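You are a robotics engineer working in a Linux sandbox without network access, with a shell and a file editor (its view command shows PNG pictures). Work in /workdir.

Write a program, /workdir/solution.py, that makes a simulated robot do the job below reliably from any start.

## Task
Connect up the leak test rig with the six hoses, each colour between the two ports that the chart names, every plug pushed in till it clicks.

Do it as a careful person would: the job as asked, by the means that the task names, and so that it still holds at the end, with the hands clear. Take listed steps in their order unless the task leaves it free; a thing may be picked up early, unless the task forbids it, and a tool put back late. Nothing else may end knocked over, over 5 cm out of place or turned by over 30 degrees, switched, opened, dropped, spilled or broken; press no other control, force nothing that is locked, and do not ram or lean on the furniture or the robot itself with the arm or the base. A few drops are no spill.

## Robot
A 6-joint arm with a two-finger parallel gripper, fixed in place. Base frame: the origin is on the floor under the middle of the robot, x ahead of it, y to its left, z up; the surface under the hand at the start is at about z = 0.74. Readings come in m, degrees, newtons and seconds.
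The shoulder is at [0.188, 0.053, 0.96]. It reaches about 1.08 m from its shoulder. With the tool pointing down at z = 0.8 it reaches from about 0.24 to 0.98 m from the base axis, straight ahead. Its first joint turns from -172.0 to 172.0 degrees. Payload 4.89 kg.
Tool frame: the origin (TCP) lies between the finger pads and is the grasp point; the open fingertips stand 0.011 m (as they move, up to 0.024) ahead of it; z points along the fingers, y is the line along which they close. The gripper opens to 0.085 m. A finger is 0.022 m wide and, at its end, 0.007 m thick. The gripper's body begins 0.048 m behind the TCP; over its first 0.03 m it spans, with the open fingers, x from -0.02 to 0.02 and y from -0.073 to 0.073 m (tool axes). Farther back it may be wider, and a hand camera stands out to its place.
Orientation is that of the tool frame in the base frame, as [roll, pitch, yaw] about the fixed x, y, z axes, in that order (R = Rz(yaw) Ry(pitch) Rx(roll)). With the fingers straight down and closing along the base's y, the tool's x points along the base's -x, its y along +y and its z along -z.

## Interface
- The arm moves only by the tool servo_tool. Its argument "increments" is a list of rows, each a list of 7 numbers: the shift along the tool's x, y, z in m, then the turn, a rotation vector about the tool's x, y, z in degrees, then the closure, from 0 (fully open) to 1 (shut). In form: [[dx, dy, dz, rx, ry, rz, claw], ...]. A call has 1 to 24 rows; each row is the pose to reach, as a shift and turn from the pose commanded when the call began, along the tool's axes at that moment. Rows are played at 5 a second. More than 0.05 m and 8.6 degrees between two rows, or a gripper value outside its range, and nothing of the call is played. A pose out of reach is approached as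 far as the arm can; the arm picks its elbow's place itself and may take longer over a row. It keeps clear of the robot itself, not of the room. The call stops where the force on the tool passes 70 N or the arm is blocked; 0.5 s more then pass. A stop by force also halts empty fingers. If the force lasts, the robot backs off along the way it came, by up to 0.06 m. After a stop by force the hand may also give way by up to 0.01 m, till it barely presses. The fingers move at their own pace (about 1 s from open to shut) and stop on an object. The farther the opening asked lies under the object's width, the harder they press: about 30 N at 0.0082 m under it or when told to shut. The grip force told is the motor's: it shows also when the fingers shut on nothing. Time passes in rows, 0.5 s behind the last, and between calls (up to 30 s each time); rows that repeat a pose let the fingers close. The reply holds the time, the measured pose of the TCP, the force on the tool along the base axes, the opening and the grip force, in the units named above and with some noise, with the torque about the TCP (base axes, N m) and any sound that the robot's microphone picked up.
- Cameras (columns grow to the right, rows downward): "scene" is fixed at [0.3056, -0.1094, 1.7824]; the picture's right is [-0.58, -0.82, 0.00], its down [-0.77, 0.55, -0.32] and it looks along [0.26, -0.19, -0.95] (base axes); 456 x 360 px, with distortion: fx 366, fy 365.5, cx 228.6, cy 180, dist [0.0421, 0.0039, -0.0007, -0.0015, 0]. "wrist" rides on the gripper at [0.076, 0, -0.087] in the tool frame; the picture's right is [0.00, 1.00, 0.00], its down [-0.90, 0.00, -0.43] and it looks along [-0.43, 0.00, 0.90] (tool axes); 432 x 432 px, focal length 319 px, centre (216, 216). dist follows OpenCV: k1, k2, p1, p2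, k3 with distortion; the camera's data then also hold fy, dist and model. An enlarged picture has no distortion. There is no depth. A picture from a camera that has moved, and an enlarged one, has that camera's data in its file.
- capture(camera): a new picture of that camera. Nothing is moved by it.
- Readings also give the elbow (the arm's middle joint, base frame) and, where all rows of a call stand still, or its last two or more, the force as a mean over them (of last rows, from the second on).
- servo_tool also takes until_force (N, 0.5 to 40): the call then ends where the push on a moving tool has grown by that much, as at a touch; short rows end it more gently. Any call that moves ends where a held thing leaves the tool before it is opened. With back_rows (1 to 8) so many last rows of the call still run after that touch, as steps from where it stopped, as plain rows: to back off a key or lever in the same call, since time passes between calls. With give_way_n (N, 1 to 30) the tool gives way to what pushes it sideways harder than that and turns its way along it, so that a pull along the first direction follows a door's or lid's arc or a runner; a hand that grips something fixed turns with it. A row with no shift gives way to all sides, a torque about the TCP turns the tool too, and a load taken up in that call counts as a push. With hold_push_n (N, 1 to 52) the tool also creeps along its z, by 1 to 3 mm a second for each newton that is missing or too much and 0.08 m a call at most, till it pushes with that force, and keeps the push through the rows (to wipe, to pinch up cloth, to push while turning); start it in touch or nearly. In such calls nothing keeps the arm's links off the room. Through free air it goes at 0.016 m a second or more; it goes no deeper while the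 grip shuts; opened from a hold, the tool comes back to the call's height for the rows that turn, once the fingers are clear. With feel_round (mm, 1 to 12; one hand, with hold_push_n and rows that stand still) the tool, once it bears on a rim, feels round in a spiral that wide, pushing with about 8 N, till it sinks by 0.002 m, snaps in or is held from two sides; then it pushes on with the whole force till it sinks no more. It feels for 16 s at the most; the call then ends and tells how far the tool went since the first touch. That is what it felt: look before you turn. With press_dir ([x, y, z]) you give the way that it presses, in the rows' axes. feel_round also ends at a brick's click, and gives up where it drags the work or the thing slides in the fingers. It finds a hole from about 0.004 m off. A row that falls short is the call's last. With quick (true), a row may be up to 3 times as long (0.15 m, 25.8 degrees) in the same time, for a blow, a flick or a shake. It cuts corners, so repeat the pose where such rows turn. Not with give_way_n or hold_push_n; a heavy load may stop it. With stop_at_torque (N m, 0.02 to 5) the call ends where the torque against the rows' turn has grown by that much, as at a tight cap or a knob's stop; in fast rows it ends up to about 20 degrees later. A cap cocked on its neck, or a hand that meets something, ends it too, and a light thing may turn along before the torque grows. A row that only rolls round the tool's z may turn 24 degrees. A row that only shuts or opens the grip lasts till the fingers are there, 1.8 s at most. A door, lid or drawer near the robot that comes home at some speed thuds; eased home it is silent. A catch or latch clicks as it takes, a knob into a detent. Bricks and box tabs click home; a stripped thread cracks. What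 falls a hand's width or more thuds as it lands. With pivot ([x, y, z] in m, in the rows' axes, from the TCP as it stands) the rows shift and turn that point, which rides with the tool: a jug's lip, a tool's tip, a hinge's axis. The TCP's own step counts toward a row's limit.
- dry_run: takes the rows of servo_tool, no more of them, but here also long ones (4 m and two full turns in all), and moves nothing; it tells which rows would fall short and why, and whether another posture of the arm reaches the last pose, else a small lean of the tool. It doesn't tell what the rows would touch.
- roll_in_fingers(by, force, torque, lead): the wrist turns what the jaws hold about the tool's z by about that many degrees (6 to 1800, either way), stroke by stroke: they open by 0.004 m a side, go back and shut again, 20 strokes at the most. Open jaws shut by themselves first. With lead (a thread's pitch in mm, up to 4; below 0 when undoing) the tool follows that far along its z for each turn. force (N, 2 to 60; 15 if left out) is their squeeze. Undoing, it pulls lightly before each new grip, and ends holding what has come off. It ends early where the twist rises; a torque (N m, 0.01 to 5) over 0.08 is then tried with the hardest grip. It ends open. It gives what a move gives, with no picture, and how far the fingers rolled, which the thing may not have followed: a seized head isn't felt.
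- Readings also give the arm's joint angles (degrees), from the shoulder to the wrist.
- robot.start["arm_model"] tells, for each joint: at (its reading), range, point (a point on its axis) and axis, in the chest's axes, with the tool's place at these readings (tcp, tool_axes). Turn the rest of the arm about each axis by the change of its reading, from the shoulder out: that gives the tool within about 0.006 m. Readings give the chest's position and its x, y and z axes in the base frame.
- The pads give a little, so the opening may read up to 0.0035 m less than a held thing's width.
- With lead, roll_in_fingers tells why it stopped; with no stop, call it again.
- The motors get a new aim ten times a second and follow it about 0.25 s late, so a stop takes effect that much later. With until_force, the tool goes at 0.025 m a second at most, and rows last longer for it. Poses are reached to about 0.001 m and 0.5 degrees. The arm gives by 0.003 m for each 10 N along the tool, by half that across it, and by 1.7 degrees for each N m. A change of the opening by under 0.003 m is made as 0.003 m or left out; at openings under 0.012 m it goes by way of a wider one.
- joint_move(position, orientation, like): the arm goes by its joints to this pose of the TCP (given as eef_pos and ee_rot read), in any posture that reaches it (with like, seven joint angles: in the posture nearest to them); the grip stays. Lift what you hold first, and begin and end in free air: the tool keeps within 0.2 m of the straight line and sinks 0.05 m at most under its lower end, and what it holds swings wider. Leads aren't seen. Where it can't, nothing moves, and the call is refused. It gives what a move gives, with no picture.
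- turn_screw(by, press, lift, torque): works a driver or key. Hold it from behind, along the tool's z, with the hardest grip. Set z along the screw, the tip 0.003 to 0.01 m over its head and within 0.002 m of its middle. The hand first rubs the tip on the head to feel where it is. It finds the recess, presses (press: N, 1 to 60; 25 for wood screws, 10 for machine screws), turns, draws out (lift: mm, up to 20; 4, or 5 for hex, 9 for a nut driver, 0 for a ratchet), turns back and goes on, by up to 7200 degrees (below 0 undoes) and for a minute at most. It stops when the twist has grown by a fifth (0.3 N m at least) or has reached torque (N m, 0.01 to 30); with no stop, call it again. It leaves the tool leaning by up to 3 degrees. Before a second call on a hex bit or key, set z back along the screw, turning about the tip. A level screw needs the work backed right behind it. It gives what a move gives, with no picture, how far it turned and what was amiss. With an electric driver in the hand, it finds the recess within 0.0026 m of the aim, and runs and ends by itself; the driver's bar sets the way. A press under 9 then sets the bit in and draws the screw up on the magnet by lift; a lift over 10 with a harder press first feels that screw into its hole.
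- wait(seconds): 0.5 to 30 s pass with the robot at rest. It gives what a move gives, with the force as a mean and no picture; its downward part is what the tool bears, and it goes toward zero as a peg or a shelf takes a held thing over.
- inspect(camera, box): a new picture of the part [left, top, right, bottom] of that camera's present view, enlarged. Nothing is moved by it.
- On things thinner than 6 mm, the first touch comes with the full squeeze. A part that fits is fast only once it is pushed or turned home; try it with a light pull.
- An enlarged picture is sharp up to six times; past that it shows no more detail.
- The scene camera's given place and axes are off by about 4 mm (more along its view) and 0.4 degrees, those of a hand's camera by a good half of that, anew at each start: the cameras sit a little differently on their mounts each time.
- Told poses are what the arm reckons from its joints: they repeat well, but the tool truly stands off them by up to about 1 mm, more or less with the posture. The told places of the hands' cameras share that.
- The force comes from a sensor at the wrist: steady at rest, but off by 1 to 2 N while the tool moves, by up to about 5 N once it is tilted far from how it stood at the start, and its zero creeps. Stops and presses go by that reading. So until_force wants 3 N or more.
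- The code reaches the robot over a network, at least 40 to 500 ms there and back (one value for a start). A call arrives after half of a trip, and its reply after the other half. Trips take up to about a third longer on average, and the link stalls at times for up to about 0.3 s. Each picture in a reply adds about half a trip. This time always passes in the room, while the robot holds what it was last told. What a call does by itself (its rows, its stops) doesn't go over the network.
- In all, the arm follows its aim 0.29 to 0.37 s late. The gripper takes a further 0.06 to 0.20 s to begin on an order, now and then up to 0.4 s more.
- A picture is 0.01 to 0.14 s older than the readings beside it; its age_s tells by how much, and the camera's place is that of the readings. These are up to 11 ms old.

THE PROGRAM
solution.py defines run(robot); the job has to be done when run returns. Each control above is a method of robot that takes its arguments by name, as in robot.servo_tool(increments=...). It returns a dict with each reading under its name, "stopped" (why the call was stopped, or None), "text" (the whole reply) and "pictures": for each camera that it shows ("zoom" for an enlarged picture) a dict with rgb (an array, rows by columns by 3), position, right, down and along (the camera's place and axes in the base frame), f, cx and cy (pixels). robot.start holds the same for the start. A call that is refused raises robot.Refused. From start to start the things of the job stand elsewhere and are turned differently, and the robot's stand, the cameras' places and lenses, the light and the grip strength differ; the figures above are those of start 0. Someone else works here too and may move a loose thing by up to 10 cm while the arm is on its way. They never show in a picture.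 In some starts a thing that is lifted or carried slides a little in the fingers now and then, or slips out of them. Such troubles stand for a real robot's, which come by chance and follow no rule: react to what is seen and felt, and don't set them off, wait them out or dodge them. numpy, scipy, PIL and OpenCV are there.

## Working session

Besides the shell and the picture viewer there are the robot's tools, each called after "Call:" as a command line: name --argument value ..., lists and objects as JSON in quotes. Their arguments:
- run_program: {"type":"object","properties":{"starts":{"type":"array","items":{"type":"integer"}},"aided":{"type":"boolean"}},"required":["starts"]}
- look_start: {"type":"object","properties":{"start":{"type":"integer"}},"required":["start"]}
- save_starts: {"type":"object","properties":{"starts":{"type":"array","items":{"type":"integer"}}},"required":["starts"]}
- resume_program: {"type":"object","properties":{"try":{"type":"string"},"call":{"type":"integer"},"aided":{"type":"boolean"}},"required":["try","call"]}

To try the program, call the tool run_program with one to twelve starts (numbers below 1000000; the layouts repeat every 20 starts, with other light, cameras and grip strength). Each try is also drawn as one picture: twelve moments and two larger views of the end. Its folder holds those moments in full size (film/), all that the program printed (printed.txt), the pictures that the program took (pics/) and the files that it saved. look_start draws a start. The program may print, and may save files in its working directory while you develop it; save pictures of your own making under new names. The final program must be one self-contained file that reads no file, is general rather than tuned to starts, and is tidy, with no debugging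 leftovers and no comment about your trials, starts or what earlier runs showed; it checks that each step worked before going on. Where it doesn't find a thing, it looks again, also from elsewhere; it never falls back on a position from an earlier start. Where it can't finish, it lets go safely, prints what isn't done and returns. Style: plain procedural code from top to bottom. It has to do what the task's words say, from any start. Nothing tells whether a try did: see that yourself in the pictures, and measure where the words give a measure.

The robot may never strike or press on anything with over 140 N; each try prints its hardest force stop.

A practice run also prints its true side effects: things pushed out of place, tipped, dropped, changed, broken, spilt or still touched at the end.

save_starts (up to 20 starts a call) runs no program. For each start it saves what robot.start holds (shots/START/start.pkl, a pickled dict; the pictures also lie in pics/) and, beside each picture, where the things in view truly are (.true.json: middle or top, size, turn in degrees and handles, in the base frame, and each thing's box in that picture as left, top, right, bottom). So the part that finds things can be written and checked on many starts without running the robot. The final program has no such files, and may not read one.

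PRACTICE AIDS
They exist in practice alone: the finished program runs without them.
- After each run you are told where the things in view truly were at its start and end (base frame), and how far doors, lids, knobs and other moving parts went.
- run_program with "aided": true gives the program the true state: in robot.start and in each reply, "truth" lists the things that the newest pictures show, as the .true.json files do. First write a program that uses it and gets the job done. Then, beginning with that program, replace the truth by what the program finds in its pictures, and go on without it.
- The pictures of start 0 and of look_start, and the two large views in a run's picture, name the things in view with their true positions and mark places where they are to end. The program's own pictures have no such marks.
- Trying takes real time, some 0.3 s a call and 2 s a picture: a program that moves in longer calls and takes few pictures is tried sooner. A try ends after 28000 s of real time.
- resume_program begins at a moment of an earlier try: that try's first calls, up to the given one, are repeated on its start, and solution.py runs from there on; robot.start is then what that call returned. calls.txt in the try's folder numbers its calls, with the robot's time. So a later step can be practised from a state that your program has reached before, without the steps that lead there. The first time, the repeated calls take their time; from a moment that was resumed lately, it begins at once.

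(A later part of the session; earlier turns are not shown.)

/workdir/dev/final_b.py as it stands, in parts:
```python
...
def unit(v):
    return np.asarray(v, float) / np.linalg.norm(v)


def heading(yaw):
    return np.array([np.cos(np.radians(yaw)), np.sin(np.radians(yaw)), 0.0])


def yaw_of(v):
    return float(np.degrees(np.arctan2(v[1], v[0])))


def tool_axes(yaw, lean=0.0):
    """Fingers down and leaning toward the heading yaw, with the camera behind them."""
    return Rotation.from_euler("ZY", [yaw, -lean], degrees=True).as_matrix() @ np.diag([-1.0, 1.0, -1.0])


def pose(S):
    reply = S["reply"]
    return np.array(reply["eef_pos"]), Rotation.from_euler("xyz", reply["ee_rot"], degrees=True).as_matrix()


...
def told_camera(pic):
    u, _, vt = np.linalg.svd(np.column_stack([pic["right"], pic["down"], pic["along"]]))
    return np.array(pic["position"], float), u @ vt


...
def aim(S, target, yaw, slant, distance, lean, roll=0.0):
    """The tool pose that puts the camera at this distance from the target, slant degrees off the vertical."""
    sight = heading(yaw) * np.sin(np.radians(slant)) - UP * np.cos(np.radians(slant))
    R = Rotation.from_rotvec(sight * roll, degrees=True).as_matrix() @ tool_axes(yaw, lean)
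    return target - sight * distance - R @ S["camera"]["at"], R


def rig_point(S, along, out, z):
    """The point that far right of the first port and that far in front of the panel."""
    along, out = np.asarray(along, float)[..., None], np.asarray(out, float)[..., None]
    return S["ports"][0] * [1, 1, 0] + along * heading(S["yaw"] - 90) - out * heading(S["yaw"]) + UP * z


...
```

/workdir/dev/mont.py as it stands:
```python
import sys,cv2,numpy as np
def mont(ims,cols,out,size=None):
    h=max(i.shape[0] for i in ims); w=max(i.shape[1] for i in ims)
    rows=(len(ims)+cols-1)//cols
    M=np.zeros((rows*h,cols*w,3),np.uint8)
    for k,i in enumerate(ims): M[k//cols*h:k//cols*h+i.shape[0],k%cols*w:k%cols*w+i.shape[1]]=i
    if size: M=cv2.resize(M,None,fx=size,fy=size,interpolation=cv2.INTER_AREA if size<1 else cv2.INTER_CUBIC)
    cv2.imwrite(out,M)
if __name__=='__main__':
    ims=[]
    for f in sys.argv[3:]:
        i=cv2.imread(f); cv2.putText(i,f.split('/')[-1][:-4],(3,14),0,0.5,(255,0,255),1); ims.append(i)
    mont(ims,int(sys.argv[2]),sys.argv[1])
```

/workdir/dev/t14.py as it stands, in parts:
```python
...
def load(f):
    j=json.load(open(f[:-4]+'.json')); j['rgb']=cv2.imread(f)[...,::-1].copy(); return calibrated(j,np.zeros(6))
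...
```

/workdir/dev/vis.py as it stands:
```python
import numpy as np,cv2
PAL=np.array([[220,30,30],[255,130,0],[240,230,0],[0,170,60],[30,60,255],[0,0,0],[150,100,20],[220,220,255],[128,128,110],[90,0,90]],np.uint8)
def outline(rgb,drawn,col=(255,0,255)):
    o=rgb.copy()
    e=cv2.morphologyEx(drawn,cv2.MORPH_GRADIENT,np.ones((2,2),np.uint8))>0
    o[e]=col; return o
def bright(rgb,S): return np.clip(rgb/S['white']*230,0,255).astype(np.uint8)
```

View /workdir/pics/a.png

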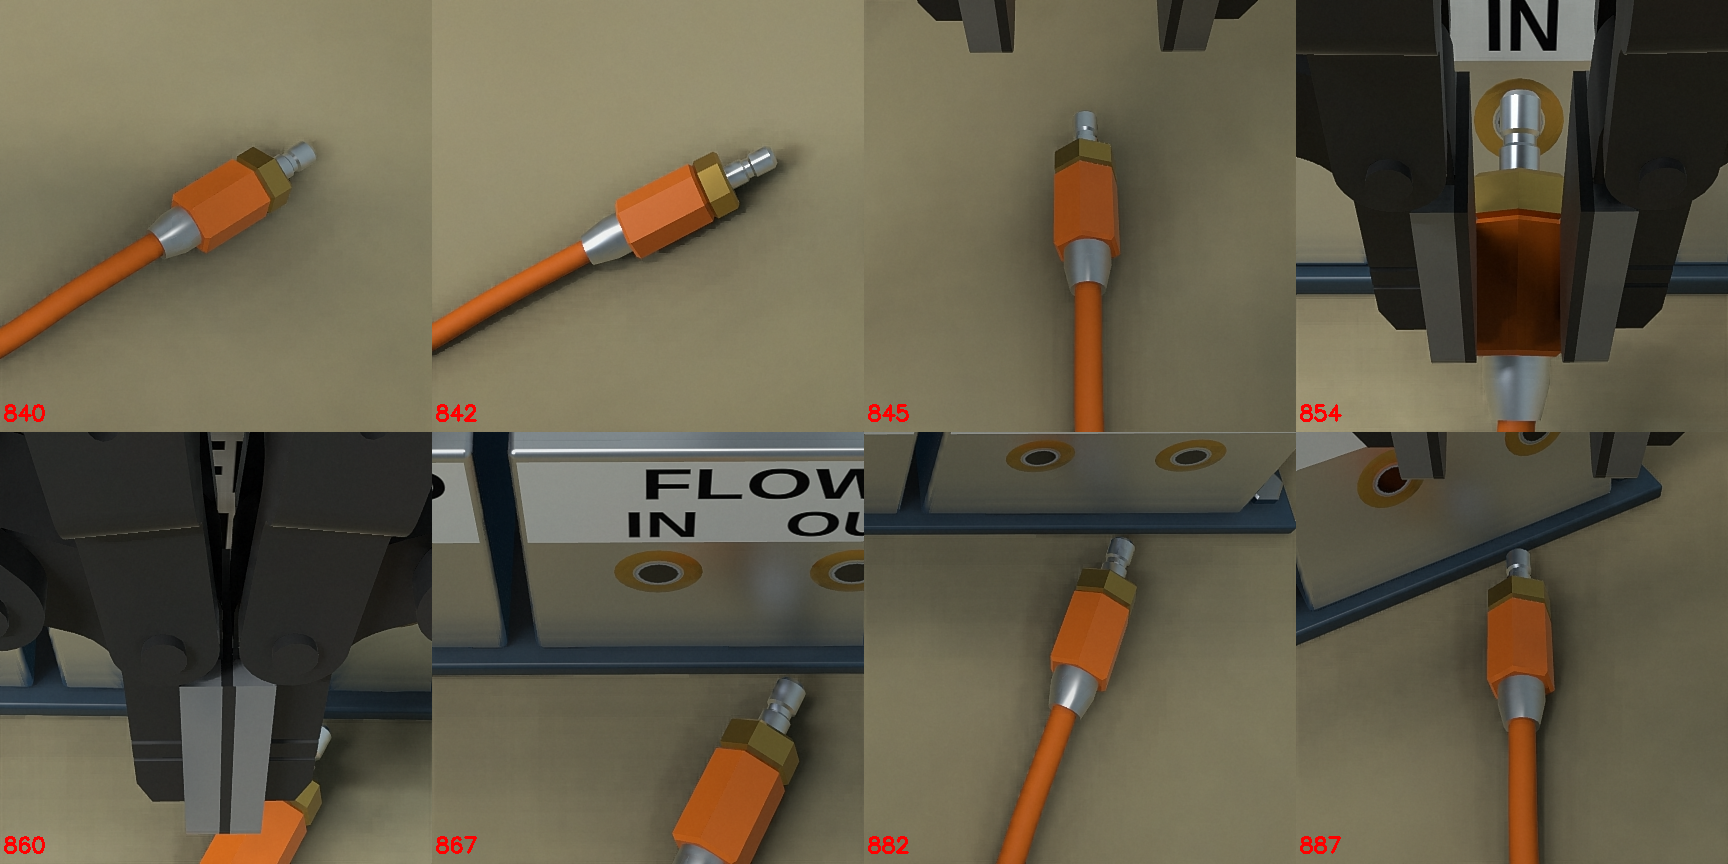

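```bash
cd /workdir/dev; sed -n '792,830p' ../runs/032_start659/calls.txt | tr '\n' ';'; echo; cat ../runs/032_start659/pics/854_zoom.json | head -c 600; cat > /workdir/solution.py <<'E'
def run(robot):
    print(robot.start["text"][:700])
E
```

```text
792 1398.3 s servo_tool;793 1402.0 s servo_tool;794 1405.5 s servo_tool;795 1409.1 s servo_tool;796 1409.2 s inspect;797 1412.6 s servo_tool;798 1414.0 s servo_tool;799 1415.3 s servo_tool;800 1417.0 s servo_tool;801 1418.9 s servo_tool;802 1419.0 s inspect;803 1421.5 s servo_tool;804 1422.4 s servo_tool;805 1423.8 s servo_tool;806 1425.5 s servo_tool;807 1426.5 s servo_tool;808 1428.3 s servo_tool;809 1428.3 s inspect;810 1430.7 s servo_tool;811 1430.8 s inspect;812 1433.8 s servo_tool;813 1433.8 s inspect;814 1436.4 s servo_tool;815 1436.5 s capture;816 1438.9 s servo_tool;817 1439.0 s capture;818 1441.3 s servo_tool;819 1441.4 s capture;820 1443.8 s servo_tool;821 1443.9 s capture;822 1451.8 s servo_tool;823 1451.8 s inspect;824 1453.8 s servo_tool;825 1453.8 s inspect;826 1454.9 s dry_run;827 1457.0 s servo_tool;828 1457.1 s inspect;829 1458.4 s dry_run;830 1461.4 s servo_tool;
{"position": [0.6151, -0.53, 0.8654], "right": [-0.0072, 1.0, -0.002], "down": [0.7547, 0.0068, 0.656], "along": [0.656, 0.0032, -0.7547], "f": 906.4, "cx": 227.4, "cy": -2.8, "age_s": 0.026}
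```

Call:
resume_program --try "032_start659" --call 797

```text
start 659: the program ran to its end; ended at 1413 s after 0 calls; force stops 0; side effects: orange hose b is still touched; picture: runs/034_start659/film.png
truly, at the start (base frame, m): red hose middle [0.635, -0.013, 0.744]; red hose plug middle [0.742, -0.041, 0.747], turned -122.0 degrees; red hose plug middle [0.708, -0.096, 0.747], turned -122.0 degrees; yellow hose middle [0.613, -0.368, 0.744]; yellow hose plug middle [0.718, -0.334, 0.747], turned -89.0 degrees; yellow hose plug middle [0.719, -0.398, 0.747], turned -89.0 degrees; blue hose middle [0.509, -0.125, 0.744]; blue hose plug middle [0.597, -0.06, 0.747], turned -70.0 degrees; blue hose plug middle [0.619, -0.12, 0.747], turned -70.0 degrees; green hose middle [0.566, -0.277, 0.744]; green hose plug middle [0.654, -0.211, 0.747], turned -70.0 degrees; green hose plug middle [0.676, -0.271, 0.747], turned -70.0 degrees; orange hose middle [0.579, -0.625, 0.744]; orange hose plug middle [0.683, -0.588, 0.747], turned -87.0 degrees; orange hose plug middle [0.686, -0.652, 0.747], turned -87.0 degrees; black hose middle [0.63, -0.5, 0.744]
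truly, at the end (base frame, m): red hose middle [0.658, -0.108, 0.765]; red hose plug middle [0.757, -0.031, 0.78], turned -89.0 degrees; red hose plug middle [0.758, -0.185, 0.78], turned -90.0 degrees; yellow hose middle [0.656, -0.154, 0.767]; yellow hose plug middle [0.758, -0.089, 0.78], turned -90.0 degrees; yellow hose plug middle [0.757, -0.222, 0.78], turned -91.0 degrees; blue hose middle [0.666, -0.232, 0.77]; blue hose plug middle [0.757, -0.127, 0.78], turned -89.0 degrees; blue hose plug middle [0.758, -0.338, 0.78], turned -91.0 degrees; green hose middle [0.654, -0.328, 0.768]; green hose plug middle [0.758, -0.281, 0.78], turned -90.0 degrees; green hose plug middle [0.757, -0.377, 0.78], turned -91.0 degrees; orange hose middle [0.65, -0.468, 0.764]; orange hose plug middle [0.758, -0.415, 0.78], turned -90.0 degrees; orange hose plug middle [0.744, -0.534, 0.787], turned -84.0 degrees
time_s: 1412.6
eef_pos: [0.7419, -0.534, 0.8121]
ee_rot: [-179.4, -16.0, 179.8]
wrist_force: [0.8, 0.4, 1.2]
torque: [0.02, 0.01, 0.02]
opening: 0.0141
grip_force: 41.7
joint angles: [-43.8, 81.8, 0.0, 1.7, 72.2, 101.4, -42.6]
elbow: [0.3692, -0.286, 1.0199]
out of reach, approached as far as the arm can: row 6 (row 6: joint 3 at its end (1 is at the shoulder); short by 0.003 m and 2.0 degrees)
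joints allow a turn about the tool's z of: [210.0, -130.0]
chest position: [-0.0001, 0.0001, 0.9601]
chest axes: [[1.0, 0.0001, 0.0], [-0.0001, 1.0, 0.0], [0.0, 0.0, 1.0]]
stopped in row 6: the force on the tool changed by as much as was asked; the commanded pose now lies on the row's line, as far alo
```

Call:
resume_program --try "032_start659" --call 798

```text
start 659: the program ran to its end; ended at 1414 s after 0 calls; force stops 0; side effects: orange hose b is still touched; orange hose b does not stay where it was left; picture: runs/035_start659/film.png
truly, at the start (base frame, m): red hose middle [0.635, -0.013, 0.744]; red hose plug middle [0.742, -0.041, 0.747], turned -122.0 degrees; red hose plug middle [0.708, -0.096, 0.747], turned -122.0 degrees; yellow hose middle [0.613, -0.368, 0.744]; yellow hose plug middle [0.718, -0.334, 0.747], turned -89.0 degrees; yellow hose plug middle [0.719, -0.398, 0.747], turned -89.0 degrees; blue hose middle [0.509, -0.125, 0.744]; blue hose plug middle [0.597, -0.06, 0.747], turned -70.0 degrees; blue hose plug middle [0.619, -0.12, 0.747], turned -70.0 degrees; green hose middle [0.566, -0.277, 0.744]; green hose plug middle [0.654, -0.211, 0.747], turned -70.0 degrees; green hose plug middle [0.676, -0.271, 0.747], turned -70.0 degrees; orange hose middle [0.579, -0.625, 0.744]; orange hose plug middle [0.683, -0.588, 0.747], turned -87.0 degrees; orange hose plug middle [0.686, -0.652, 0.747], turned -87.0 degrees; black hose middle [0.63, -0.5, 0.744]
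truly, at the end (base frame, m): red hose middle [0.658, -0.108, 0.765]; red hose plug middle [0.757, -0.031, 0.78], turned -89.0 degrees; red hose plug middle [0.758, -0.185, 0.78], turned -90.0 degrees; yellow hose middle [0.656, -0.154, 0.767]; yellow hose plug middle [0.758, -0.089, 0.78], turned -90.0 degrees; yellow hose plug middle [0.757, -0.222, 0.78], turned -91.0 degrees; blue hose middle [0.666, -0.232, 0.77]; blue hose plug middle [0.757, -0.127, 0.78], turned -89.0 degrees; blue hose plug middle [0.758, -0.338, 0.78], turned -91.0 degrees; green hose middle [0.654, -0.328, 0.768]; green hose plug middle [0.758, -0.281, 0.78], turned -90.0 degrees; green hose plug middle [0.757, -0.377, 0.78], turned -91.0 degrees; orange hose middle [0.648, -0.465, 0.764]; orange hose plug middle [0.758, -0.415, 0.78], turned -90.0 degrees; orange hose plug middle [0.74, -0.53, 0.789], turned -85.0 degrees
time_s: 1414.0
eef_pos: [0.7382, -0.53, 0.8141]
ee_rot: [-179.5, -17.2, 179.8]
wrist_force: [7.0, -5.0, 9.1]
mean force: [3.52, -3.09, 6.38]
torque: [0.36, -0.19, -0.33]
opening: 0.0141
grip_force: 41.5
joint angles: [-43.6, 80.9, 0.0, 3.3, 71.8, 102.1, -42.1]
elbow: [0.369, -0.2839, 1.027]
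joints allow a turn about the tool's z of: [210.0, -130.0]
chest position: [-0.0001, 0.0001, 0.9601]
chest axes: [[1.0, 0.0, 0.0], [0.0, 1.0, 0.0], [0.0, 0.0, 1.0]]
```

```bash
cat > /workdir/solution.py <<'E'
def run(robot):
    print(" | ".join(l[:260] for l in robot.start["text"].splitlines() if not l.startswith(("chest", "joints allow", "grip_f"))))
E
```

```text
(no output)
```

Call:
resume_program --try "032_start659" --call 801

```text
start 659: the program ran to its end; ended at 1419 s after 0 calls; force stops 1, the hardest at 140 N; side effects: none; picture: runs/036_start659/film.png
truly, at the start (base frame, m): red hose middle [0.635, -0.013, 0.744]; red hose plug middle [0.742, -0.041, 0.747], turned -122.0 degrees; red hose plug middle [0.708, -0.096, 0.747], turned -122.0 degrees; yellow hose middle [0.613, -0.368, 0.744]; yellow hose plug middle [0.718, -0.334, 0.747], turned -89.0 degrees; yellow hose plug middle [0.719, -0.398, 0.747], turned -89.0 degrees; blue hose middle [0.509, -0.125, 0.744]; blue hose plug middle [0.597, -0.06, 0.747], turned -70.0 degrees; blue hose plug middle [0.619, -0.12, 0.747], turned -70.0 degrees; green hose middle [0.566, -0.277, 0.744]; green hose plug middle [0.654, -0.211, 0.747], turned -70.0 degrees; green hose plug middle [0.676, -0.271, 0.747], turned -70.0 degrees; orange hose middle [0.579, -0.625, 0.744]; orange hose plug middle [0.683, -0.588, 0.747], turned -87.0 degrees; orange hose plug middle [0.686, -0.652, 0.747], turned -87.0 degrees; black hose middle [0.63, -0.5, 0.744]
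truly, at the end (base frame, m): red hose middle [0.658, -0.108, 0.765]; red hose plug middle [0.757, -0.031, 0.78], turned -89.0 degrees; red hose plug middle [0.758, -0.185, 0.78], turned -90.0 degrees; yellow hose middle [0.656, -0.154, 0.767]; yellow hose plug middle [0.758, -0.089, 0.78], turned -90.0 degrees; yellow hose plug middle [0.757, -0.222, 0.78], turned -91.0 degrees; blue hose middle [0.666, -0.232, 0.77]; blue hose plug middle [0.757, -0.127, 0.78], turned -89.0 degrees; blue hose plug middle [0.758, -0.338, 0.78], turned -91.0 degrees; green hose middle [0.654, -0.328, 0.768]; green hose plug middle [0.758, -0.281, 0.78], turned -90.0 degrees; green hose plug middle [0.757, -0.377, 0.78], turned -91.0 degrees; orange hose middle [0.648, -0.459, 0.758]; orange hose plug middle [0.758, -0.415, 0.78], turned -90.0 degrees; orange hose plug middle [0.738, -0.547, 0.748], turned -118.0 degrees
time_s: 1418.9 | eef_pos: [0.7382, -0.5365, 0.8098] | ee_rot: [-178.5, -12.3, -179.9] | wrist_force: [0.1, 0.0, 1.8] | torque: [0.02, -0.08, 0.02] | opening: 0.0 | joint angles: [-44.5, 71.3, 0.0, 24.1, 87.6, 99.7, -44.1] | elbow: [0.3522, -0.277, 1.0959] | stops so far: 1, the hardest at 140 N | stopped in row 2: the force on the tool changed by as much as was asked; the commanded pose now lies on the row's line, as far along as the tool got
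```

Call:
resume_program --try "032_start659" --call 799

```text
start 659: the program ran to its end; ended at 1416 s after 0 calls; force stops 0; side effects: none; picture: runs/037_start659/film.png
truly, at the start (base frame, m): red hose middle [0.635, -0.013, 0.744]; red hose plug middle [0.742, -0.041, 0.747], turned -122.0 degrees; red hose plug middle [0.708, -0.096, 0.747], turned -122.0 degrees; yellow hose middle [0.613, -0.368, 0.744]; yellow hose plug middle [0.718, -0.334, 0.747], turned -89.0 degrees; yellow hose plug middle [0.719, -0.398, 0.747], turned -89.0 degrees; blue hose middle [0.509, -0.125, 0.744]; blue hose plug middle [0.597, -0.06, 0.747], turned -70.0 degrees; blue hose plug middle [0.619, -0.12, 0.747], turned -70.0 degrees; green hose middle [0.566, -0.277, 0.744]; green hose plug middle [0.654, -0.211, 0.747], turned -70.0 degrees; green hose plug middle [0.676, -0.271, 0.747], turned -70.0 degrees; orange hose middle [0.579, -0.625, 0.744]; orange hose plug middle [0.683, -0.588, 0.747], turned -87.0 degrees; orange hose plug middle [0.686, -0.652, 0.747], turned -87.0 degrees; black hose middle [0.63, -0.5, 0.744]
truly, at the end (base frame, m): red hose middle [0.658, -0.108, 0.765]; red hose plug middle [0.757, -0.031, 0.78], turned -89.0 degrees; red hose plug middle [0.758, -0.185, 0.78], turned -90.0 degrees; yellow hose middle [0.656, -0.154, 0.767]; yellow hose plug middle [0.758, -0.089, 0.78], turned -90.0 degrees; yellow hose plug middle [0.757, -0.222, 0.78], turned -91.0 degrees; blue hose middle [0.666, -0.232, 0.77]; blue hose plug middle [0.757, -0.127, 0.78], turned -89.0 degrees; blue hose plug middle [0.758, -0.338, 0.78], turned -91.0 degrees; green hose middle [0.654, -0.328, 0.768]; green hose plug middle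 [0.758, -0.281, 0.78], turned -90.0 degrees; green hose plug middle [0.757, -0.377, 0.78], turned -91.0 degrees; orange hose middle [0.649, -0.472, 0.766]; orange hose plug middle [0.758, -0.415, 0.78], turned -90.0 degrees; orange hose plug middle [0.741, -0.543, 0.79], turned -84.0 degrees
time_s: 1415.3 | eef_pos: [0.7419, -0.5316, 0.8127] | ee_rot: [-178.9, -16.4, -179.7] | wrist_force: [-47.0, 26.8, -3.4] | mean force: [-0.46, -0.26, 7.75] | torque: [-2.0, -3.42, 0.63] | opening: 0.0141 | joint angles: [-43.5, 81.0, 0.0, 3.7, 73.3, 102.1, -42.7] | elbow: [0.369, -0.2839, 1.027]
```

Call:
resume_program --try "032_start659" --call 800

```text
start 659: the program ran to its end; ended at 1418 s after 0 calls; force stops 1, the hardest at 140 N; side effects: none; picture: runs/038_start659/film.png
truly, at the start (base frame, m): red hose middle [0.635, -0.013, 0.744]; red hose plug middle [0.742, -0.041, 0.747], turned -122.0 degrees; red hose plug middle [0.708, -0.096, 0.747], turned -122.0 degrees; yellow hose middle [0.613, -0.368, 0.744]; yellow hose plug middle [0.718, -0.334, 0.747], turned -89.0 degrees; yellow hose plug middle [0.719, -0.398, 0.747], turned -89.0 degrees; blue hose middle [0.509, -0.125, 0.744]; blue hose plug middle [0.597, -0.06, 0.747], turned -70.0 degrees; blue hose plug middle [0.619, -0.12, 0.747], turned -70.0 degrees; green hose middle [0.566, -0.277, 0.744]; green hose plug middle [0.654, -0.211, 0.747], turned -70.0 degrees; green hose plug middle [0.676, -0.271, 0.747], turned -70.0 degrees; orange hose middle [0.579, -0.625, 0.744]; orange hose plug middle [0.683, -0.588, 0.747], turned -87.0 degrees; orange hose plug middle [0.686, -0.652, 0.747], turned -87.0 degrees; black hose middle [0.63, -0.5, 0.744]
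truly, at the end (base frame, m): red hose middle [0.658, -0.108, 0.765]; red hose plug middle [0.757, -0.031, 0.78], turned -89.0 degrees; red hose plug middle [0.758, -0.185, 0.78], turned -90.0 degrees; yellow hose middle [0.656, -0.154, 0.767]; yellow hose plug middle [0.758, -0.089, 0.78], turned -90.0 degrees; yellow hose plug middle [0.757, -0.222, 0.78], turned -91.0 degrees; blue hose middle [0.666, -0.232, 0.77]; blue hose plug middle [0.757, -0.127, 0.78], turned -89.0 degrees; blue hose plug middle [0.758, -0.338, 0.78], turned -91.0 degrees; green hose middle [0.654, -0.328, 0.768]; green hose plug middle [0.758, -0.281, 0.78], turned -90.0 degrees; green hose plug middle [0.757, -0.377, 0.78], turned -91.0 degrees; orange hose middle [0.648, -0.459, 0.758]; orange hose plug middle [0.758, -0.415, 0.78], turned -90.0 degrees; orange hose plug middle [0.738, -0.547, 0.748], turned -118.0 degrees
time_s: 1417.0 | eef_pos: [0.7494, -0.5367, 0.8127] | ee_rot: [-179.1, -10.5, -179.2] | wrist_force: [-10.3, 0.4, -13.1] | torque: [-0.04, -0.51, 0.0] | opening: 0.0 | joint angles: [-44.6, 71.6, 0.0, 22.7, 87.7, 97.9, -45.1] | elbow: [0.3522, -0.278, 1.0939] | stops so far: 1, the hardest at 140 N | stopped in row 1: the force on the tool passed its limit at 140 N (the readings are from after the stop); the commanded pose is now the measured one
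```

```bash
cd /workdir/dev; python3 - <<'E'
import pickle,numpy as np
np.set_printoptions(precision=4,suppress=True,linewidth=200)
for n in (0,319,314):
    s=pickle.load(open('/workdir/shots/%d/start.pkl'%n,'rb'))
    if n==0: print([k for k in s]); print(s['arm_model'])
    print(n,s['eef_pos'],s['joint angles'],s['chest position'],s['chest axes'],s['elbow'])
P=np.array([pickle.load(open('/workdir/shots/%d/start.pkl'%n,'rb'))['chest position'] for n in list(range(20))+list(range(300,379))]); print(P.min(0),P.max(0))
E
```

```text
['stopped', 'text', 'time_s', 'eef_pos', 'ee_rot', 'wrist_force', 'torque', 'opening', 'grip_force', 'joint angles', 'elbow', 'chest position', 'chest axes', 'pictures', 'arm_model']
{'at': [-67.56, -6.19, 0.0, 108.33, 102.23, 90.1, -67.6], 'range': [[-170.0, 170.0], [-95.0, 112.0], [0.0, 0.0], [2.0, 164.0], [-66.0, 273.0], [-170.0, 170.0], [-175.0, 175.0]], 'point': [[0.06, 0.0, 0.0], [0.1876, 0.0527, 0.0], [0.1876, 0.0527, 0.0], [0.049, 0.045, 0.4225], [0.1953, -0.3092, 0.3401], [0.3127, -0.2607, 0.3401], [0.3507, -0.3534, 0.2402]], 'axis': [[0.0, 0.0, 1.0], [0.9243, 0.3817, 0.0], [0.0, 0.0, 0.0], [0.9243, 0.3817, 0.0], [-0.9243, -0.3817, 0.0], [-0.3817, 0.9243, -0.0016], [-0.001, -0.0021, -1.0]], 'slides': [False, False, False, False, False, False, False], 'tcp': [0.3506, -0.3537, 0.0982], 'tool_axes': [[-1.0, -0.0008, 0.001], [-0.0008, 1.0, -0.0021], [-0.001, -0.0021, -1.0]]}
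0 [0.3506, -0.3536, 1.0582] [-67.6, -6.2, 0.0, 108.3, 102.2, 90.1, -67.6] [0.0, 0.0001, 0.96] [[1.0, 0.0004, 0.0], [-0.0004, 1.0, 0.0], [0.0, 0.0, 1.0]] [0.0491, 0.0449, 1.3828]
319 [0.4309, -0.3175, 1.0606] [-56.5, -1.9, 0.0, 104.0, 102.1, 90.0, -56.5] [0.0001, 0.0, 0.9599] [[1.0, 0.0, 0.0], [0.0, 1.0, 0.0], [0.0, 0.0, 1.0]] [0.0583, 0.0151, 1.3852]
314 [0.6251, -0.0895, 1.107] [-22.5, 8.8, 0.0, 85.7, 94.6, 90.1, -22.6] [-0.0001, -0.0, 0.9599] [[1.0, 0.0004, 0.0], [-0.0004, 1.0, 0.0], [0.0, 0.0, 1.0]] [0.123, -0.019, 1.38]
[-0.0002 -0.0003  0.9597] [0.0002 0.0003 0.9603]
```

```bash
cd /workdir/dev; cat > t18.py <<'E'
from lib import *
import re
def D(t):
    p,R=t; W=p-0.242*R[:,2]-[0.06,0,0.96]
    l=heading(yaw_of(W)+90-np.degrees(np.arcsin(0.134/np.hypot(*W[:2]))))
    return np.linalg.norm(W-0.134*l-0.1*unit(np.cross(R[:,2],l)))
def elb(t):
    c=(D(t)**2-0.425**2-0.392**2)/(2*0.425*0.392); return np.degrees(np.arccos(c)) if c<1 else -(D(t)-0.817)*1000
if __name__=='__main__':
    RR=lambda e: Rotation.from_euler('xyz',e,degrees=True).as_matrix()
    print('check',elb((np.array([0.7382,-0.5365,0.8098]),RR([-178.5,-12.3,-179.9]))),24.1,elb((np.array([0.7382,-0.53,0.8141]),RR([-179.5,-17.2,179.8]))),3.3,elb((np.array([0.3506,-0.3536,1.0582]),RR([-179.9,-0.1,-179.9]))),108.3)
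    rigs={}
    for f in sorted(glob.glob('/workdir/runs/0[123]*/log.txt')):
        for l in open(f):
            if ' adjust ' in l:
                x=[float(v) for v in re.findall(r'-?[\d.]+(?:e-\d+)?',l)]; rigs[int(re.search(r'start(\d+)',f)[1])%20]=(x[-5:-2],x[-2]); break
    cam=pickle.load(open('/workdir/shots/0/start.pkl','rb')); c=cam['pictures']['wrist']; p,R=pose({'reply':cam}); pos,ax=told_camera(c)
    for n,(o,yaw) in sorted(rigs.items()):
        S={'ports':np.array([o]),'yaw':yaw,'length':0.538,'camera':{'at':R.T@(pos-p)}}
        f=lambda g: min(elb(g(a)) for a in (0,0.538))
        print(n,o,round(yaw),'push',*['%4.0f'%f(lambda a:(rig_point(S,a,0.016,0.803),tool_axes(yaw,ln))) for ln in (-10,0,8,15,25,35)],
          '| over %4.0f'%min(elb(aim(S,rig_point(S,a,0.12,0.74),yaw,15,0.41,0)) for a in(-0.11,0.625)),
          'seat %4.0f'%f(lambda a:aim(S,rig_point(S,a,0.016,0.78),yaw,25,0.26,10)),
          'hang %4.0f'%f(lambda a:(rig_point(S,a,0.1,1.083),tool_axes(yaw,15))),
          'rise %4.0f'%f(lambda a:(rig_point(S,a,0.055,0.94),tool_axes(yaw,15))))
E
python3 t18.py
```

```text
check 24.066901993241796 24.1 3.7435323052665286 3.3 108.30709677181024 108.3
0 [0.722, 0.02, 0.781] 0 push   44   56   63   69   76   81 | over   44 seat   61 hang   63 rise   70
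1 [0.354, 0.806, 0.78] 45 push   35   51   60   67   75   80 | over   47 seat   60 hang   65 rise   70
2 [0.72, 0.121, 0.781] 0 push   62   72   79   84   90   95 | over   65 seat   77 hang   78 rise   84
3 [0.805, -0.355, 0.78] -45 push   48   61   70   76   83   89 | over   60 seat   69 hang   74 rise   78
4 [0.566, 0.594, 0.781] 45 push  -14   28   42   50   60   67 | over   20 seat   41 hang   47 rise   53
5 [0.719, 0.169, 0.781] 0 push   69   78   85   90   96  101 | over   72 seat   83 hang   84 rise   90
6 [0.819, 0.07, 0.78] 0 push   15   38   49   57   66   72 | over   32 seat   48 hang   53 rise   59
7 [0.869, 0.119, 0.78] 0 push  -14   29   43   52   61   68 | over   28 seat   42 hang   50 rise   55
8 [0.77, 0.268, 0.782] 0 push   67   77   84   90   96  101 | over   74 seat   83 hang   85 rise   91
9 [0.804, -0.355, 0.781] -45 push   48   61   70   76   83   89 | over   61 seat   69 hang   74 rise   78
10 [0.819, 0.169, 0.781] 0 push   41   55   64   71   78   84 | over   54 seat   63 hang   67 rise   73
11 [0.871, 0.068, 0.781] 0 push  -40   -1   30   41   53   60 | over   -7 seat   30 hang   39 rise   45
12 [0.533, 0.629, 0.781] 45 push   17   40   51   58   67   74 | over   37 seat   50 hang   55 rise   61
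13 [0.212, 0.946, 0.78] 45 push  -60  -23   12   30   42   50 | over  -56 seat   11 hang   25 rise   34
14 [0.869, 0.019, 0.78] 0 push  -63  -26   10   29   43   52 | over  -36 seat    7 hang   26 rise   34
15 [0.721, 0.021, 0.78] 0 push   45   56   64   70   76   82 | over   44 seat   62 hang   63 rise   70
16 [0.82, 0.12, 0.781] 0 push   31   48   57   64   72   78 | over   44 seat   56 hang   61 rise   66
17 [0.77, 0.017, 0.781] 0 push   25   42   52   59   67   73 | over   30 seat   50 hang   54 rise   60
18 [0.819, 0.17, 0.781] 0 push   42   56   64   71   79   84 | over   54 seat   63 hang   68 rise   73
19 [0.77, -0.03, 0.781] 0 push   -9   29   41   49   58   65 | over   -5 seat   39 hang   43 rise   51
```

```bash
cd /workdir/dev; cat > t19.py <<'E'
import sys,glob,json,re,numpy as np
d='/workdir/runs/'+sys.argv[1]
calls=[l.split() for l in open(d+'/calls.txt') if l[0].isdigit()]
looks=[c for c in calls if c[3] in('capture','inspect')]
F=sorted(glob.glob(d+'/pics/*.json'),key=lambda f:int(re.search(r'(\d+)_\w+.json',f)[1]))[2:]
print(len(looks),len(F))
for c,f in zip(looks,F):
    n=int(re.search(r'(\d+)_\w+.json',f)[1]); j=json.load(open(f)); p=j['position']; i=int(c[0])
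    if ('wrist' in f and 0.019-p[1]>0.55) or n>1092 or n in(758,):
        print(n,'call',i,np.round([0.019-p[1],0.87-p[0],p[2]],3),np.round(j['along'],2),[ (calls[k][3][:3],round(float(calls[k][1])-float(calls[k-1][1]),1)) for k in range(i-4,min(i+1,len(calls)))])
E
python3 t19.py 032_start654 | tr -d "'" | cut -c1-150
python3 - <<'E'
import glob
n=s=0
for f in glob.glob('/workdir/runs/0[23]*/log.txt'):
    L=open(f).read().splitlines()
    for a,b,c in zip(L,L[1:],L[2:]):
        if ' rings' in a and "'until_force': 6" in b:
            n+=1
            if 'stopped' in b: s+=1; print(f[14:26],b[33:110],'|',c[15:70])
print(n,s)
E
```

```text
259 259
90 call 77 [0.597 0.23  1.118] [ 0.5  -0.01 -0.87] [(ser, 1.7), (ins, 0.2), (ser, 3.3), (cap, 0.2), (ser, 2.7)]
107 call 91 [0.618 0.418 1.137] [ 0.43 -0.   -0.9 ] [(ser, 2.7), (cap, 0.2), (ser, 2.7), (cap, 0.3), (ser, 22.5)]
141 call 119 [0.57  0.228 1.136] [ 0.43 -0.   -0.9 ] [(ser, 2.6), (cap, 0.2), (ser, 3.1), (cap, 0.3), (ser, 3.6)]
144 call 121 [0.637 0.418 1.136] [ 0.43 -0.   -0.9 ] [(ser, 3.1), (cap, 0.3), (ser, 3.6), (cap, 0.4), (ser, 3.6)]
216 call 185 [0.57  0.228 1.135] [ 0.43 -0.   -0.9 ] [(ser, 2.5), (cap, 0.3), (ser, 2.4), (cap, 0.3), (ser, 14.7)]
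277 call 241 [0.571 0.229 1.135] [ 0.44 -0.   -0.9 ] [(ser, 2.7), (cap, 0.2), (ser, 2.5), (cap, 0.2), (ser, 4.3)]
279 call 243 [0.618 0.416 1.138] [ 0.43 -0.   -0.9 ] [(ser, 2.5), (cap, 0.2), (ser, 4.3), (cap, 0.3), (ser, 2.7)]
306 call 268 [0.589 0.231 1.118] [ 0.46 -0.01 -0.89] [(ser, 2.6), (ser, 2.2), (ser, 3.0), (cap, 0.3), (ser, 2.6)]
321 call 282 [0.637 0.416 1.136] [ 0.43 -0.   -0.9 ] [(ser, 2.7), (cap, 0.3), (ser, 2.7), (cap, 0.3), (ser, 15.9)]
344 call 304 [0.57  0.228 1.135] [ 0.43 -0.01 -0.9 ] [(ser, 2.5), (cap, 0.3), (ser, 2.5), (cap, 0.3), (ser, 3.9)]
346 call 306 [0.659 0.418 1.135] [ 0.43  0.   -0.9 ] [(ser, 2.5), (cap, 0.3), (ser, 3.9), (cap, 0.2), (ser, 2.8)]
383 call 340 [0.569 0.226 1.136] [ 0.43 -0.   -0.9 ] [(ser, 2.7), (cap, 0.3), (ser, 2.4), (cap, 0.3), (ser, 3.9)]
385 call 342 [0.617 0.417 1.136] [ 0.43  0.   -0.9 ] [(ser, 2.4), (cap, 0.3), (ser, 3.9), (cap, 0.3), (ser, 2.8)]
454 call 408 [0.568 0.226 1.135] [ 0.43 -0.   -0.9 ] [(ser, 2.5), (cap, 0.2), (ser, 2.4), (cap, 0.3), (ser, 11.6)]
514 call 465 [0.57  0.228 1.135] [ 0.43  0.   -0.9 ] [(ser, 2.6), (cap, 0.2), (ser, 2.3), (cap, 0.2), (ser, 3.1)]
516 call 467 [0.657 0.418 1.136] [ 0.43 -0.   -0.9 ] [(ser, 2.3), (cap, 0.2), (ser, 3.1), (cap, 0.3), (ser, 2.8)]
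583 call 532 [0.57  0.228 1.135] [ 0.43 -0.   -0.9 ] [(ser, 2.6), (cap, 0.3), (ser, 2.4), (cap, 0.4), (ser, 8.7)]
636 call 583 [0.576 0.217 1.116] [ 0.46 -0.   -0.89] [(ser, 1.5), (ser, 2.1), (ser, 2.8), (cap, 0.2), (ser, 2.5)]
650 call 597 [0.638 0.416 1.136] [ 0.43 -0.   -0.9 ] [(ser, 2.7), (cap, 0.2), (ser, 2.8), (cap, 0.2), (ser, 14.7)]
681 call 626 [0.571 0.229 1.135] [ 0.43 -0.   -0.9 ] [(ser, 2.5), (cap, 0.3), (ser, 2.3), (cap, 0.2), (ser, 3.3)]
683 call 628 [0.656 0.418 1.136] [ 0.43 -0.   -0.9 ] [(ser, 2.3), (cap, 0.2), (ser, 3.3), (cap, 0.2), (ser, 2.8)]
750 call 694 [0.569 0.228 1.134] [ 0.43 -0.   -0.9 ] [(ser, 2.8), (cap, 0.2), (ser, 2.5), (cap, 0.2), (ser, 8.1)]
758 call 701 [0.295 0.18  0.914] [ 0.28 -0.56 -0.78] [(ins, 0.3), (dry, 1.2), (ser, 3.1), (ins, 0.3), (dry, 1.6)]
768 call 711 [0.585 0.233 1.12 ] [ 0.45 -0.08 -0.89] [(ser, 1.7), (ser, 1.9), (ser, 2.7), (cap, 0.2), (ser, 2.7)]
825 call 767 [0.579 0.214 1.108] [ 0.48 -0.   -0.88] [(ser, 1.6), (ser, 1.9), (ser, 2.7), (cap, 0.2), (ser, 2.5)]
839 call 781 [0.658 0.416 1.135] [ 0.43  0.   -0.9 ] [(ser, 2.8), (cap, 0.3), (ser, 2.8), (cap, 0.3), (ser, 9.1)]
894 call 834 [0.579 0.22  1.118] [ 0.46  0.   -0.89] [(ser, 1.6), (ser, 2.1), (ser, 2.5), (cap, 0.3), (ser, 2.7)]
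951 call 890 [0.586 0.207 1.094] [ 0.5  -0.   -0.86] [(ser, 1.7), (ser, 1.9), (ser, 2.0), (cap, 0.2), (ser, 2.6)]
965 call 904 [0.639 0.416 1.136] [ 0.43 -0.   -0.9 ] [(ser, 2.7), (cap, 0.2), (ser, 2.8), (cap, 0.3), (ser, 7.7)]
1022 call 960 [0.584 0.208 1.096] [ 0.5  -0.   -0.87] [(ser, 1.5), (ser, 1.9), (ser, 2.0), (cap, 0.3), (ser, 2.4)]
1094 call 1031 [0.345 0.128 1.016] [ 0.58  0.   -0.81] [(ser, 1.9), (ins, 0.3), (ser, 1.5), (ins, 0.3), (ser, 1.7)]
1096 call 1033 [0.383 0.127 1.016] [ 0.58 -0.   -0.82] [(ser, 1.5), (ins, 0.3), (ser, 1.7), (ins, 0.3), (ser, 1.8)]
1098 call 1035 [0.442 0.128 1.015] [ 0.58  0.   -0.81] [(ser, 1.7), (ins, 0.3), (ser, 1.8), (ins, 0.2), (ser, 1.8)]
1101 call 1037 [0.5   0.128 1.017] [ 0.58 -0.   -0.82] [(ser, 1.8), (ins, 0.2), (ser, 1.8), (ins, 0.3), (ser, 1.8)]
1103 call 1039 [0.538 0.127 1.015] [ 0.58 -0.   -0.81] [(ser, 1.8), (ins, 0.3), (ser, 1.8), (ins, 0.2), (ser, 2.0)]
492 0
```

Call:
resume_program --try "032_start654" --call 889

```text
start 654: the program ran to its end; ended at 1749 s after 0 calls; force stops 1, the hardest at 70 N; side effects: none; picture: runs/039_start654/film.png
truly, at the start (base frame, m): red hose middle [0.693, -0.117, 0.744]; red hose plug middle [0.766, -0.036, 0.747], turned -59.0 degrees; red hose plug middle [0.795, -0.081, 0.747], turned -54.0 degrees; yellow hose middle [0.666, -0.296, 0.744]; yellow hose plug middle [0.77, -0.254, 0.747], turned -84.0 degrees; yellow hose plug middle [0.774, -0.322, 0.747], turned -86.0 degrees; blue hose middle [0.729, 0.029, 0.744]; blue hose plug middle [0.831, 0.07, 0.747], turned -85.0 degrees; blue hose plug middle [0.836, 0.006, 0.747], turned -85.0 degrees; green hose middle [0.714, -0.261, 0.749]; green hose plug middle [0.816, -0.313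, 0.747], turned 80.0 degrees; green hose plug middle [0.823, -0.227, 0.747], turned 90.0 degrees; orange hose middle [0.625, -0.529, 0.744]; orange hose plug middle [0.735, -0.525, 0.747], turned -105.0 degrees; orange hose plug middle [0.719, -0.586, 0.747], turned -105.0 degrees; black hose middle [0.627, -0.428, 0.744]
truly, at the end (base frame, m): red hose middle [0.758, -0.057, 0.764]; red hose plug middle [0.857, 0.019, 0.78], turned -89.0 degrees; red hose plug middle [0.857, -0.134, 0.78], turned -90.0 degrees; yellow hose middle [0.756, -0.104, 0.766]; yellow hose plug middle [0.857, -0.039, 0.78], turned -90.0 degrees; yellow hose plug middle [0.857, -0.173, 0.78], turned -90.0 degrees; blue hose middle [0.766, -0.182, 0.769]; blue hose plug middle [0.857, -0.077, 0.78], turned -89.0 degrees; blue hose plug middle [0.858, -0.288, 0.78], turned -91.0 degrees; green hose middle [0.754, -0.279, 0.774]; green hose plug middle [0.858, -0.327, 0.78], turned 90.0 degrees; green hose plug middle [0.858, -0.231, 0.78], turned 90.0 degrees; orange hose middle [0.755, -0.421, 0.766]; orange hose plug middle [0.858, -0.365, 0.78], turned -90.0 degrees; orange hose plug middle [0.858, -0.481, 0.78], turned -90.0 degrees
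time_s: 1748.6 | eef_pos: [0.7463, -0.5668, 1.0129] | ee_rot: [-179.8, 4.8, -179.9] | wrist_force: [0.7, -0.2, -0.8] | torque: [0.07, 0.1, 0.0] | opening: 0.0852 | joint angles: [-49.2, 67.2, 0.0, 4.4, 74.9, 86.5, -49.2] | elbow: [0.3221, -0.292, 1.1242] | out of reach, approached as far as the arm can: row 4 (row 4: joint 3 at its end (1 is at the shoulder); short by 0.024 m and 2.0 degrees) | stops so far: 1, the hardest at 70 N
```

Call:
resume_program --try "032_start654" --call 710

```text
start 654: the program ran to its end; ended at 1417 s after 0 calls; force stops 1, the hardest at 70 N; side effects: none; picture: runs/040_start654/film.png
truly, at the start (base frame, m): red hose middle [0.693, -0.117, 0.744]; red hose plug middle [0.766, -0.036, 0.747], turned -59.0 degrees; red hose plug middle [0.795, -0.081, 0.747], turned -54.0 degrees; yellow hose middle [0.666, -0.296, 0.744]; yellow hose plug middle [0.77, -0.254, 0.747], turned -84.0 degrees; yellow hose plug middle [0.774, -0.322, 0.747], turned -86.0 degrees; blue hose middle [0.729, 0.029, 0.744]; blue hose plug middle [0.831, 0.07, 0.747], turned -85.0 degrees; blue hose plug middle [0.836, 0.006, 0.747], turned -85.0 degrees; green hose middle [0.714, -0.261, 0.749]; green hose plug middle [0.816, -0.313, 0.747], turned 80.0 degrees; green hose plug middle [0.823, -0.227, 0.747], turned 90.0 degrees; orange hose middle [0.625, -0.529, 0.744]; orange hose plug middle [0.735, -0.525, 0.747], turned -105.0 degrees; orange hose plug middle [0.719, -0.586, 0.747], turned -105.0 degrees; black hose middle [0.627, -0.428, 0.744]
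truly, at the end (base frame, m): red hose middle [0.758, -0.057, 0.764]; red hose plug middle [0.857, 0.019, 0.78], turned -89.0 degrees; red hose plug middle [0.857, -0.134, 0.78], turned -90.0 degrees; yellow hose middle [0.756, -0.104, 0.766]; yellow hose plug middle [0.857, -0.039, 0.78], turned -90.0 degrees; yellow hose plug middle [0.857, -0.173, 0.78], turned -90.0 degrees; blue hose middle [0.766, -0.182, 0.769]; blue hose plug middle [0.857, -0.077, 0.78], turned -89.0 degrees; blue hose plug middle [0.858, -0.288, 0.78], turned -91.0 degrees; green hose middle [0.732, -0.261, 0.758]; green hose plug middle [0.78, -0.38, 0.748], turned 40.0 degrees; green hose plug middle [0.858, -0.231, 0.78], turned 90.0 degrees; orange hose middle [0.625, -0.529, 0.744]; orange hose plug middle [0.735, -0.525, 0.747], turned -105.0 degrees; orange hose plug middle [0.719, -0.586, 0.747], turned -105.0 degrees
time_s: 1417.4 | eef_pos: [0.7161, -0.5772, 1.0361] | ee_rot: [-178.8, 2.0, 172.7] | wrist_force: [0.0, 0.3, -0.5] | torque: [-0.01, 0.01, -0.02] | opening: 0.0847 | joint angles: [-50.3, 65.7, 0.0, 3.6, 71.5, 89.5, -43.0] | elbow: [0.3131, -0.293, 1.1352] | out of reach, approached as far as the arm can: row 8 (row 8: joint 3 at its end (1 is at the shoulder); short by 0.004 m and 1.0 degrees) | stops so far: 1, the hardest at 70 N
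```

Call:
resume_program --try "032_start654" --call 267

```text
start 654: the program ran to its end; ended at 499 s after 0 calls; force stops 0; side effects: none; picture: runs/041_start654/film.png
truly, at the start (base frame, m): red hose middle [0.693, -0.117, 0.744]; red hose plug middle [0.766, -0.036, 0.747], turned -59.0 degrees; red hose plug middle [0.795, -0.081, 0.747], turned -54.0 degrees; yellow hose middle [0.666, -0.296, 0.744]; yellow hose plug middle [0.77, -0.254, 0.747], turned -84.0 degrees; yellow hose plug middle [0.774, -0.322, 0.747], turned -86.0 degrees; blue hose middle [0.729, 0.029, 0.744]; blue hose plug middle [0.831, 0.07, 0.747], turned -85.0 degrees; blue hose plug middle [0.836, 0.006, 0.747], turned -85.0 degrees; green hose middle [0.714, -0.261, 0.749]; green hose plug middle [0.816, -0.313, 0.747], turned 80.0 degrees; green hose plug middle [0.823, -0.227, 0.747], turned 90.0 degrees; orange hose middle [0.625, -0.529, 0.744]; orange hose plug middle [0.735, -0.525, 0.747], turned -105.0 degrees; orange hose plug middle [0.719, -0.586, 0.747], turned -105.0 degrees; black hose middle [0.627, -0.428, 0.744]
truly, at the end (base frame, m): red hose middle [0.758, -0.057, 0.766]; red hose plug middle [0.857, 0.019, 0.78], turned -90.0 degrees; red hose plug middle [0.857, -0.134, 0.78], turned -90.0 degrees; yellow hose middle [0.663, -0.309, 0.744]; yellow hose plug middle [0.765, -0.257, 0.747], turned -80.0 degrees; yellow hose plug middle [0.769, -0.344, 0.747], turned -89.0 degrees; green hose middle [0.684, -0.251, 0.747]; green hose plug middle [0.774, -0.316, 0.747], turned 74.0 degrees; green hose plug middle [0.798, -0.235, 0.748], turned 82.0 degrees; orange hose middle [0.625, -0.529, 0.744]; orange hose plug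 middle [0.735, -0.525, 0.747], turned -105.0 degrees; orange hose plug middle [0.719, -0.586, 0.747], turned -105.0 degrees; black hose middle [0.627, -0.428, 0.744]; black hose plug middle [0.72, -0.37, 0.747], turned -75.0 degrees; black hose plug middle [0.737, -0.432, 0.747], turned -75.0 degrees
time_s: 499.0 | eef_pos: [0.7191, -0.5711, 1.0341] | ee_rot: [-179.9, 2.2, 179.1] | wrist_force: [0.0, 0.0, -1.0] | torque: [0.03, 0.02, -0.02] | opening: 0.0847 | joint angles: [-50.2, 65.7, 0.0, 3.6, 70.9, 88.4, -49.2] | elbow: [0.3131, -0.293, 1.1352] | out of reach, approached as far as the arm can: row 8 (row 8: joint 3 at its end (1 is at the shoulder); short by 0.04 m and 2.0 degrees)
```

Call:
resume_program --try "032_start654" --call 582

```text
start 654: the program ran to its end; ended at 1146 s after 0 calls; force stops 1, the hardest at 70 N; side effects: none; picture: runs/042_start654/film.png
truly, at the start (base frame, m): red hose middle [0.693, -0.117, 0.744]; red hose plug middle [0.766, -0.036, 0.747], turned -59.0 degrees; red hose plug middle [0.795, -0.081, 0.747], turned -54.0 degrees; yellow hose middle [0.666, -0.296, 0.744]; yellow hose plug middle [0.77, -0.254, 0.747], turned -84.0 degrees; yellow hose plug middle [0.774, -0.322, 0.747], turned -86.0 degrees; blue hose middle [0.729, 0.029, 0.744]; blue hose plug middle [0.831, 0.07, 0.747], turned -85.0 degrees; blue hose plug middle [0.836, 0.006, 0.747], turned -85.0 degrees; green hose middle [0.714, -0.261, 0.749]; green hose plug middle [0.816, -0.313, 0.747], turned 80.0 degrees; green hose plug middle [0.823, -0.227, 0.747], turned 90.0 degrees; orange hose middle [0.625, -0.529, 0.744]; orange hose plug middle [0.735, -0.525, 0.747], turned -105.0 degrees; orange hose plug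 middle [0.719, -0.586, 0.747], turned -105.0 degrees; black hose middle [0.627, -0.428, 0.744]
truly, at the end (base frame, m): red hose middle [0.758, -0.057, 0.764]; red hose plug middle [0.857, 0.019, 0.78], turned -89.0 degrees; red hose plug middle [0.857, -0.134, 0.78], turned -90.0 degrees; yellow hose middle [0.757, -0.105, 0.764]; yellow hose plug middle [0.857, -0.039, 0.78], turned -90.0 degrees; yellow hose plug middle [0.858, -0.173, 0.78], turned -90.0 degrees; blue hose middle [0.766, -0.181, 0.769]; blue hose plug middle [0.857, -0.077, 0.78], turned -89.0 degrees; blue hose plug middle [0.857, -0.288, 0.78], turned -91.0 degrees; green hose middle [0.571, 0.091, 0.746]; green hose plug middle [0.665, 0.028, 0.747], turned 74.0 degrees; green hose plug middle [0.684, 0.114, 0.748], turned 85.0 degrees; orange hose middle [0.625, -0.529, 0.744]; orange hose plug middle [0.735, -0.525, 0.747], turned -105.0 degrees; orange hose plug middle [0.719, -0.586, 0.747], turned -105.0 degrees; black hose middle [0.627, -0.428, 0.744]
time_s: 1145.5 | eef_pos: [0.7324, -0.5568, 1.0309] | ee_rot: [179.9, 2.2, -179.8] | wrist_force: [0.7, -0.4, -1.4] | torque: [0.06, 0.09, 0.02] | opening: 0.0852 | joint angles: [-48.9, 66.8, 0.0, 1.8, 70.0, 88.3, -49.1] | elbow: [0.3221, -0.29, 1.1272] | out of reach, approached as far as the arm can: row 8 (row 8: joint 3 at its end (1 is at the shoulder); short by 0.017 m and 1.0 degrees) | stops so far: 1, the hardest at 70 N
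```

```bash
cd /workdir/runs; awk '$1>=268 && $1<=710 {printf "%s%s:%.1f ", ($4=="capture"&&p!="capture"&&pp!="capture")?"\n":"", ($4=="servo_tool")?$1:substr($4,1,1), $2-t} {t=$2; pp=p; p=$4}' 032_start654/calls.txt | sed -E 's/[cid]:[0-9.]+/|/g' | tail -4 | cut -c1-700
```

```text
| 527:2.5 | 529:2.6 | 531:2.4 | 533:8.7 | 535:2.3 | | 538:3.0 | | 541:3.1 542:1.4 543:3.0 544:1.6 545:4.0 546:5.1 547:3.9 | 549:2.4 550:1.6 551:1.5 552:1.5 553:1.5 554:1.5 555:1.4 556:1.9 | 558:2.4 559:1.6 560:1.5 561:1.5 562:1.5 563:1.5 564:1.6 565:1.5 566:1.6 567:1.5 568:1.5 569:1.5 570:1.5 571:1.7 572:1.5 573:1.6 574:1.9 575:1.6 576:1.5 577:1.7 578:1.5 579:1.5 580:1.5 581:2.1 582:2.8 
| 584:2.5 | 586:2.6 | 588:2.6 | 590:3.3 | 592:2.8 | 594:2.7 | 596:2.8 | 598:14.7 | 600:2.3 | | 603:1.8 | | 606:3.0 607:1.5 608:3.1 609:1.7 610:4.3 611:11.0 612:5.0 613:3.9 614:4.1 615:3.9 616:3.3 617:1.7 618:2.4 619:2.3 
| 621:2.7 | 623:2.5 | 625:2.3 | 627:3.3 | 629:2.8 | 631:2.8 | 633:2.8 | 635:9.9 | 637:2.3 | | 640:2.1 | | 643:3.1 644:1.4 645:2.9 646:1.7 647:4.0 648:10.9 649:5.0 650:1.3 651:4.2 652:2.7 653:3.4 | 655:2.6 656:1.5 657:1.6 658:1.5 659:1.5 660:1.5 661:1.3 662:1.9 | 664:2.4 665:1.5 666:1.5 667:1.5 668:1.5 669:1.6 670:1.5 671:1.5 672:1.6 673:1.5 674:1.5 675:1.5 676:1.5 677:1.7 678:1.5 679:1.9 680:1.6 681:1.5 682:1.7 683:1.5 684:1.5 685:2.2 686:2.1 687:3.1 
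| 689:2.6 | 691:2.8 | 693:2.5 | 695:8.1 | 697:2.3 | | 700:3.1 | | 703:3.1 704:1.3 705:3.2 706:1.7 707:3.6 708:1.7 709:1.9 710:2.7 
```

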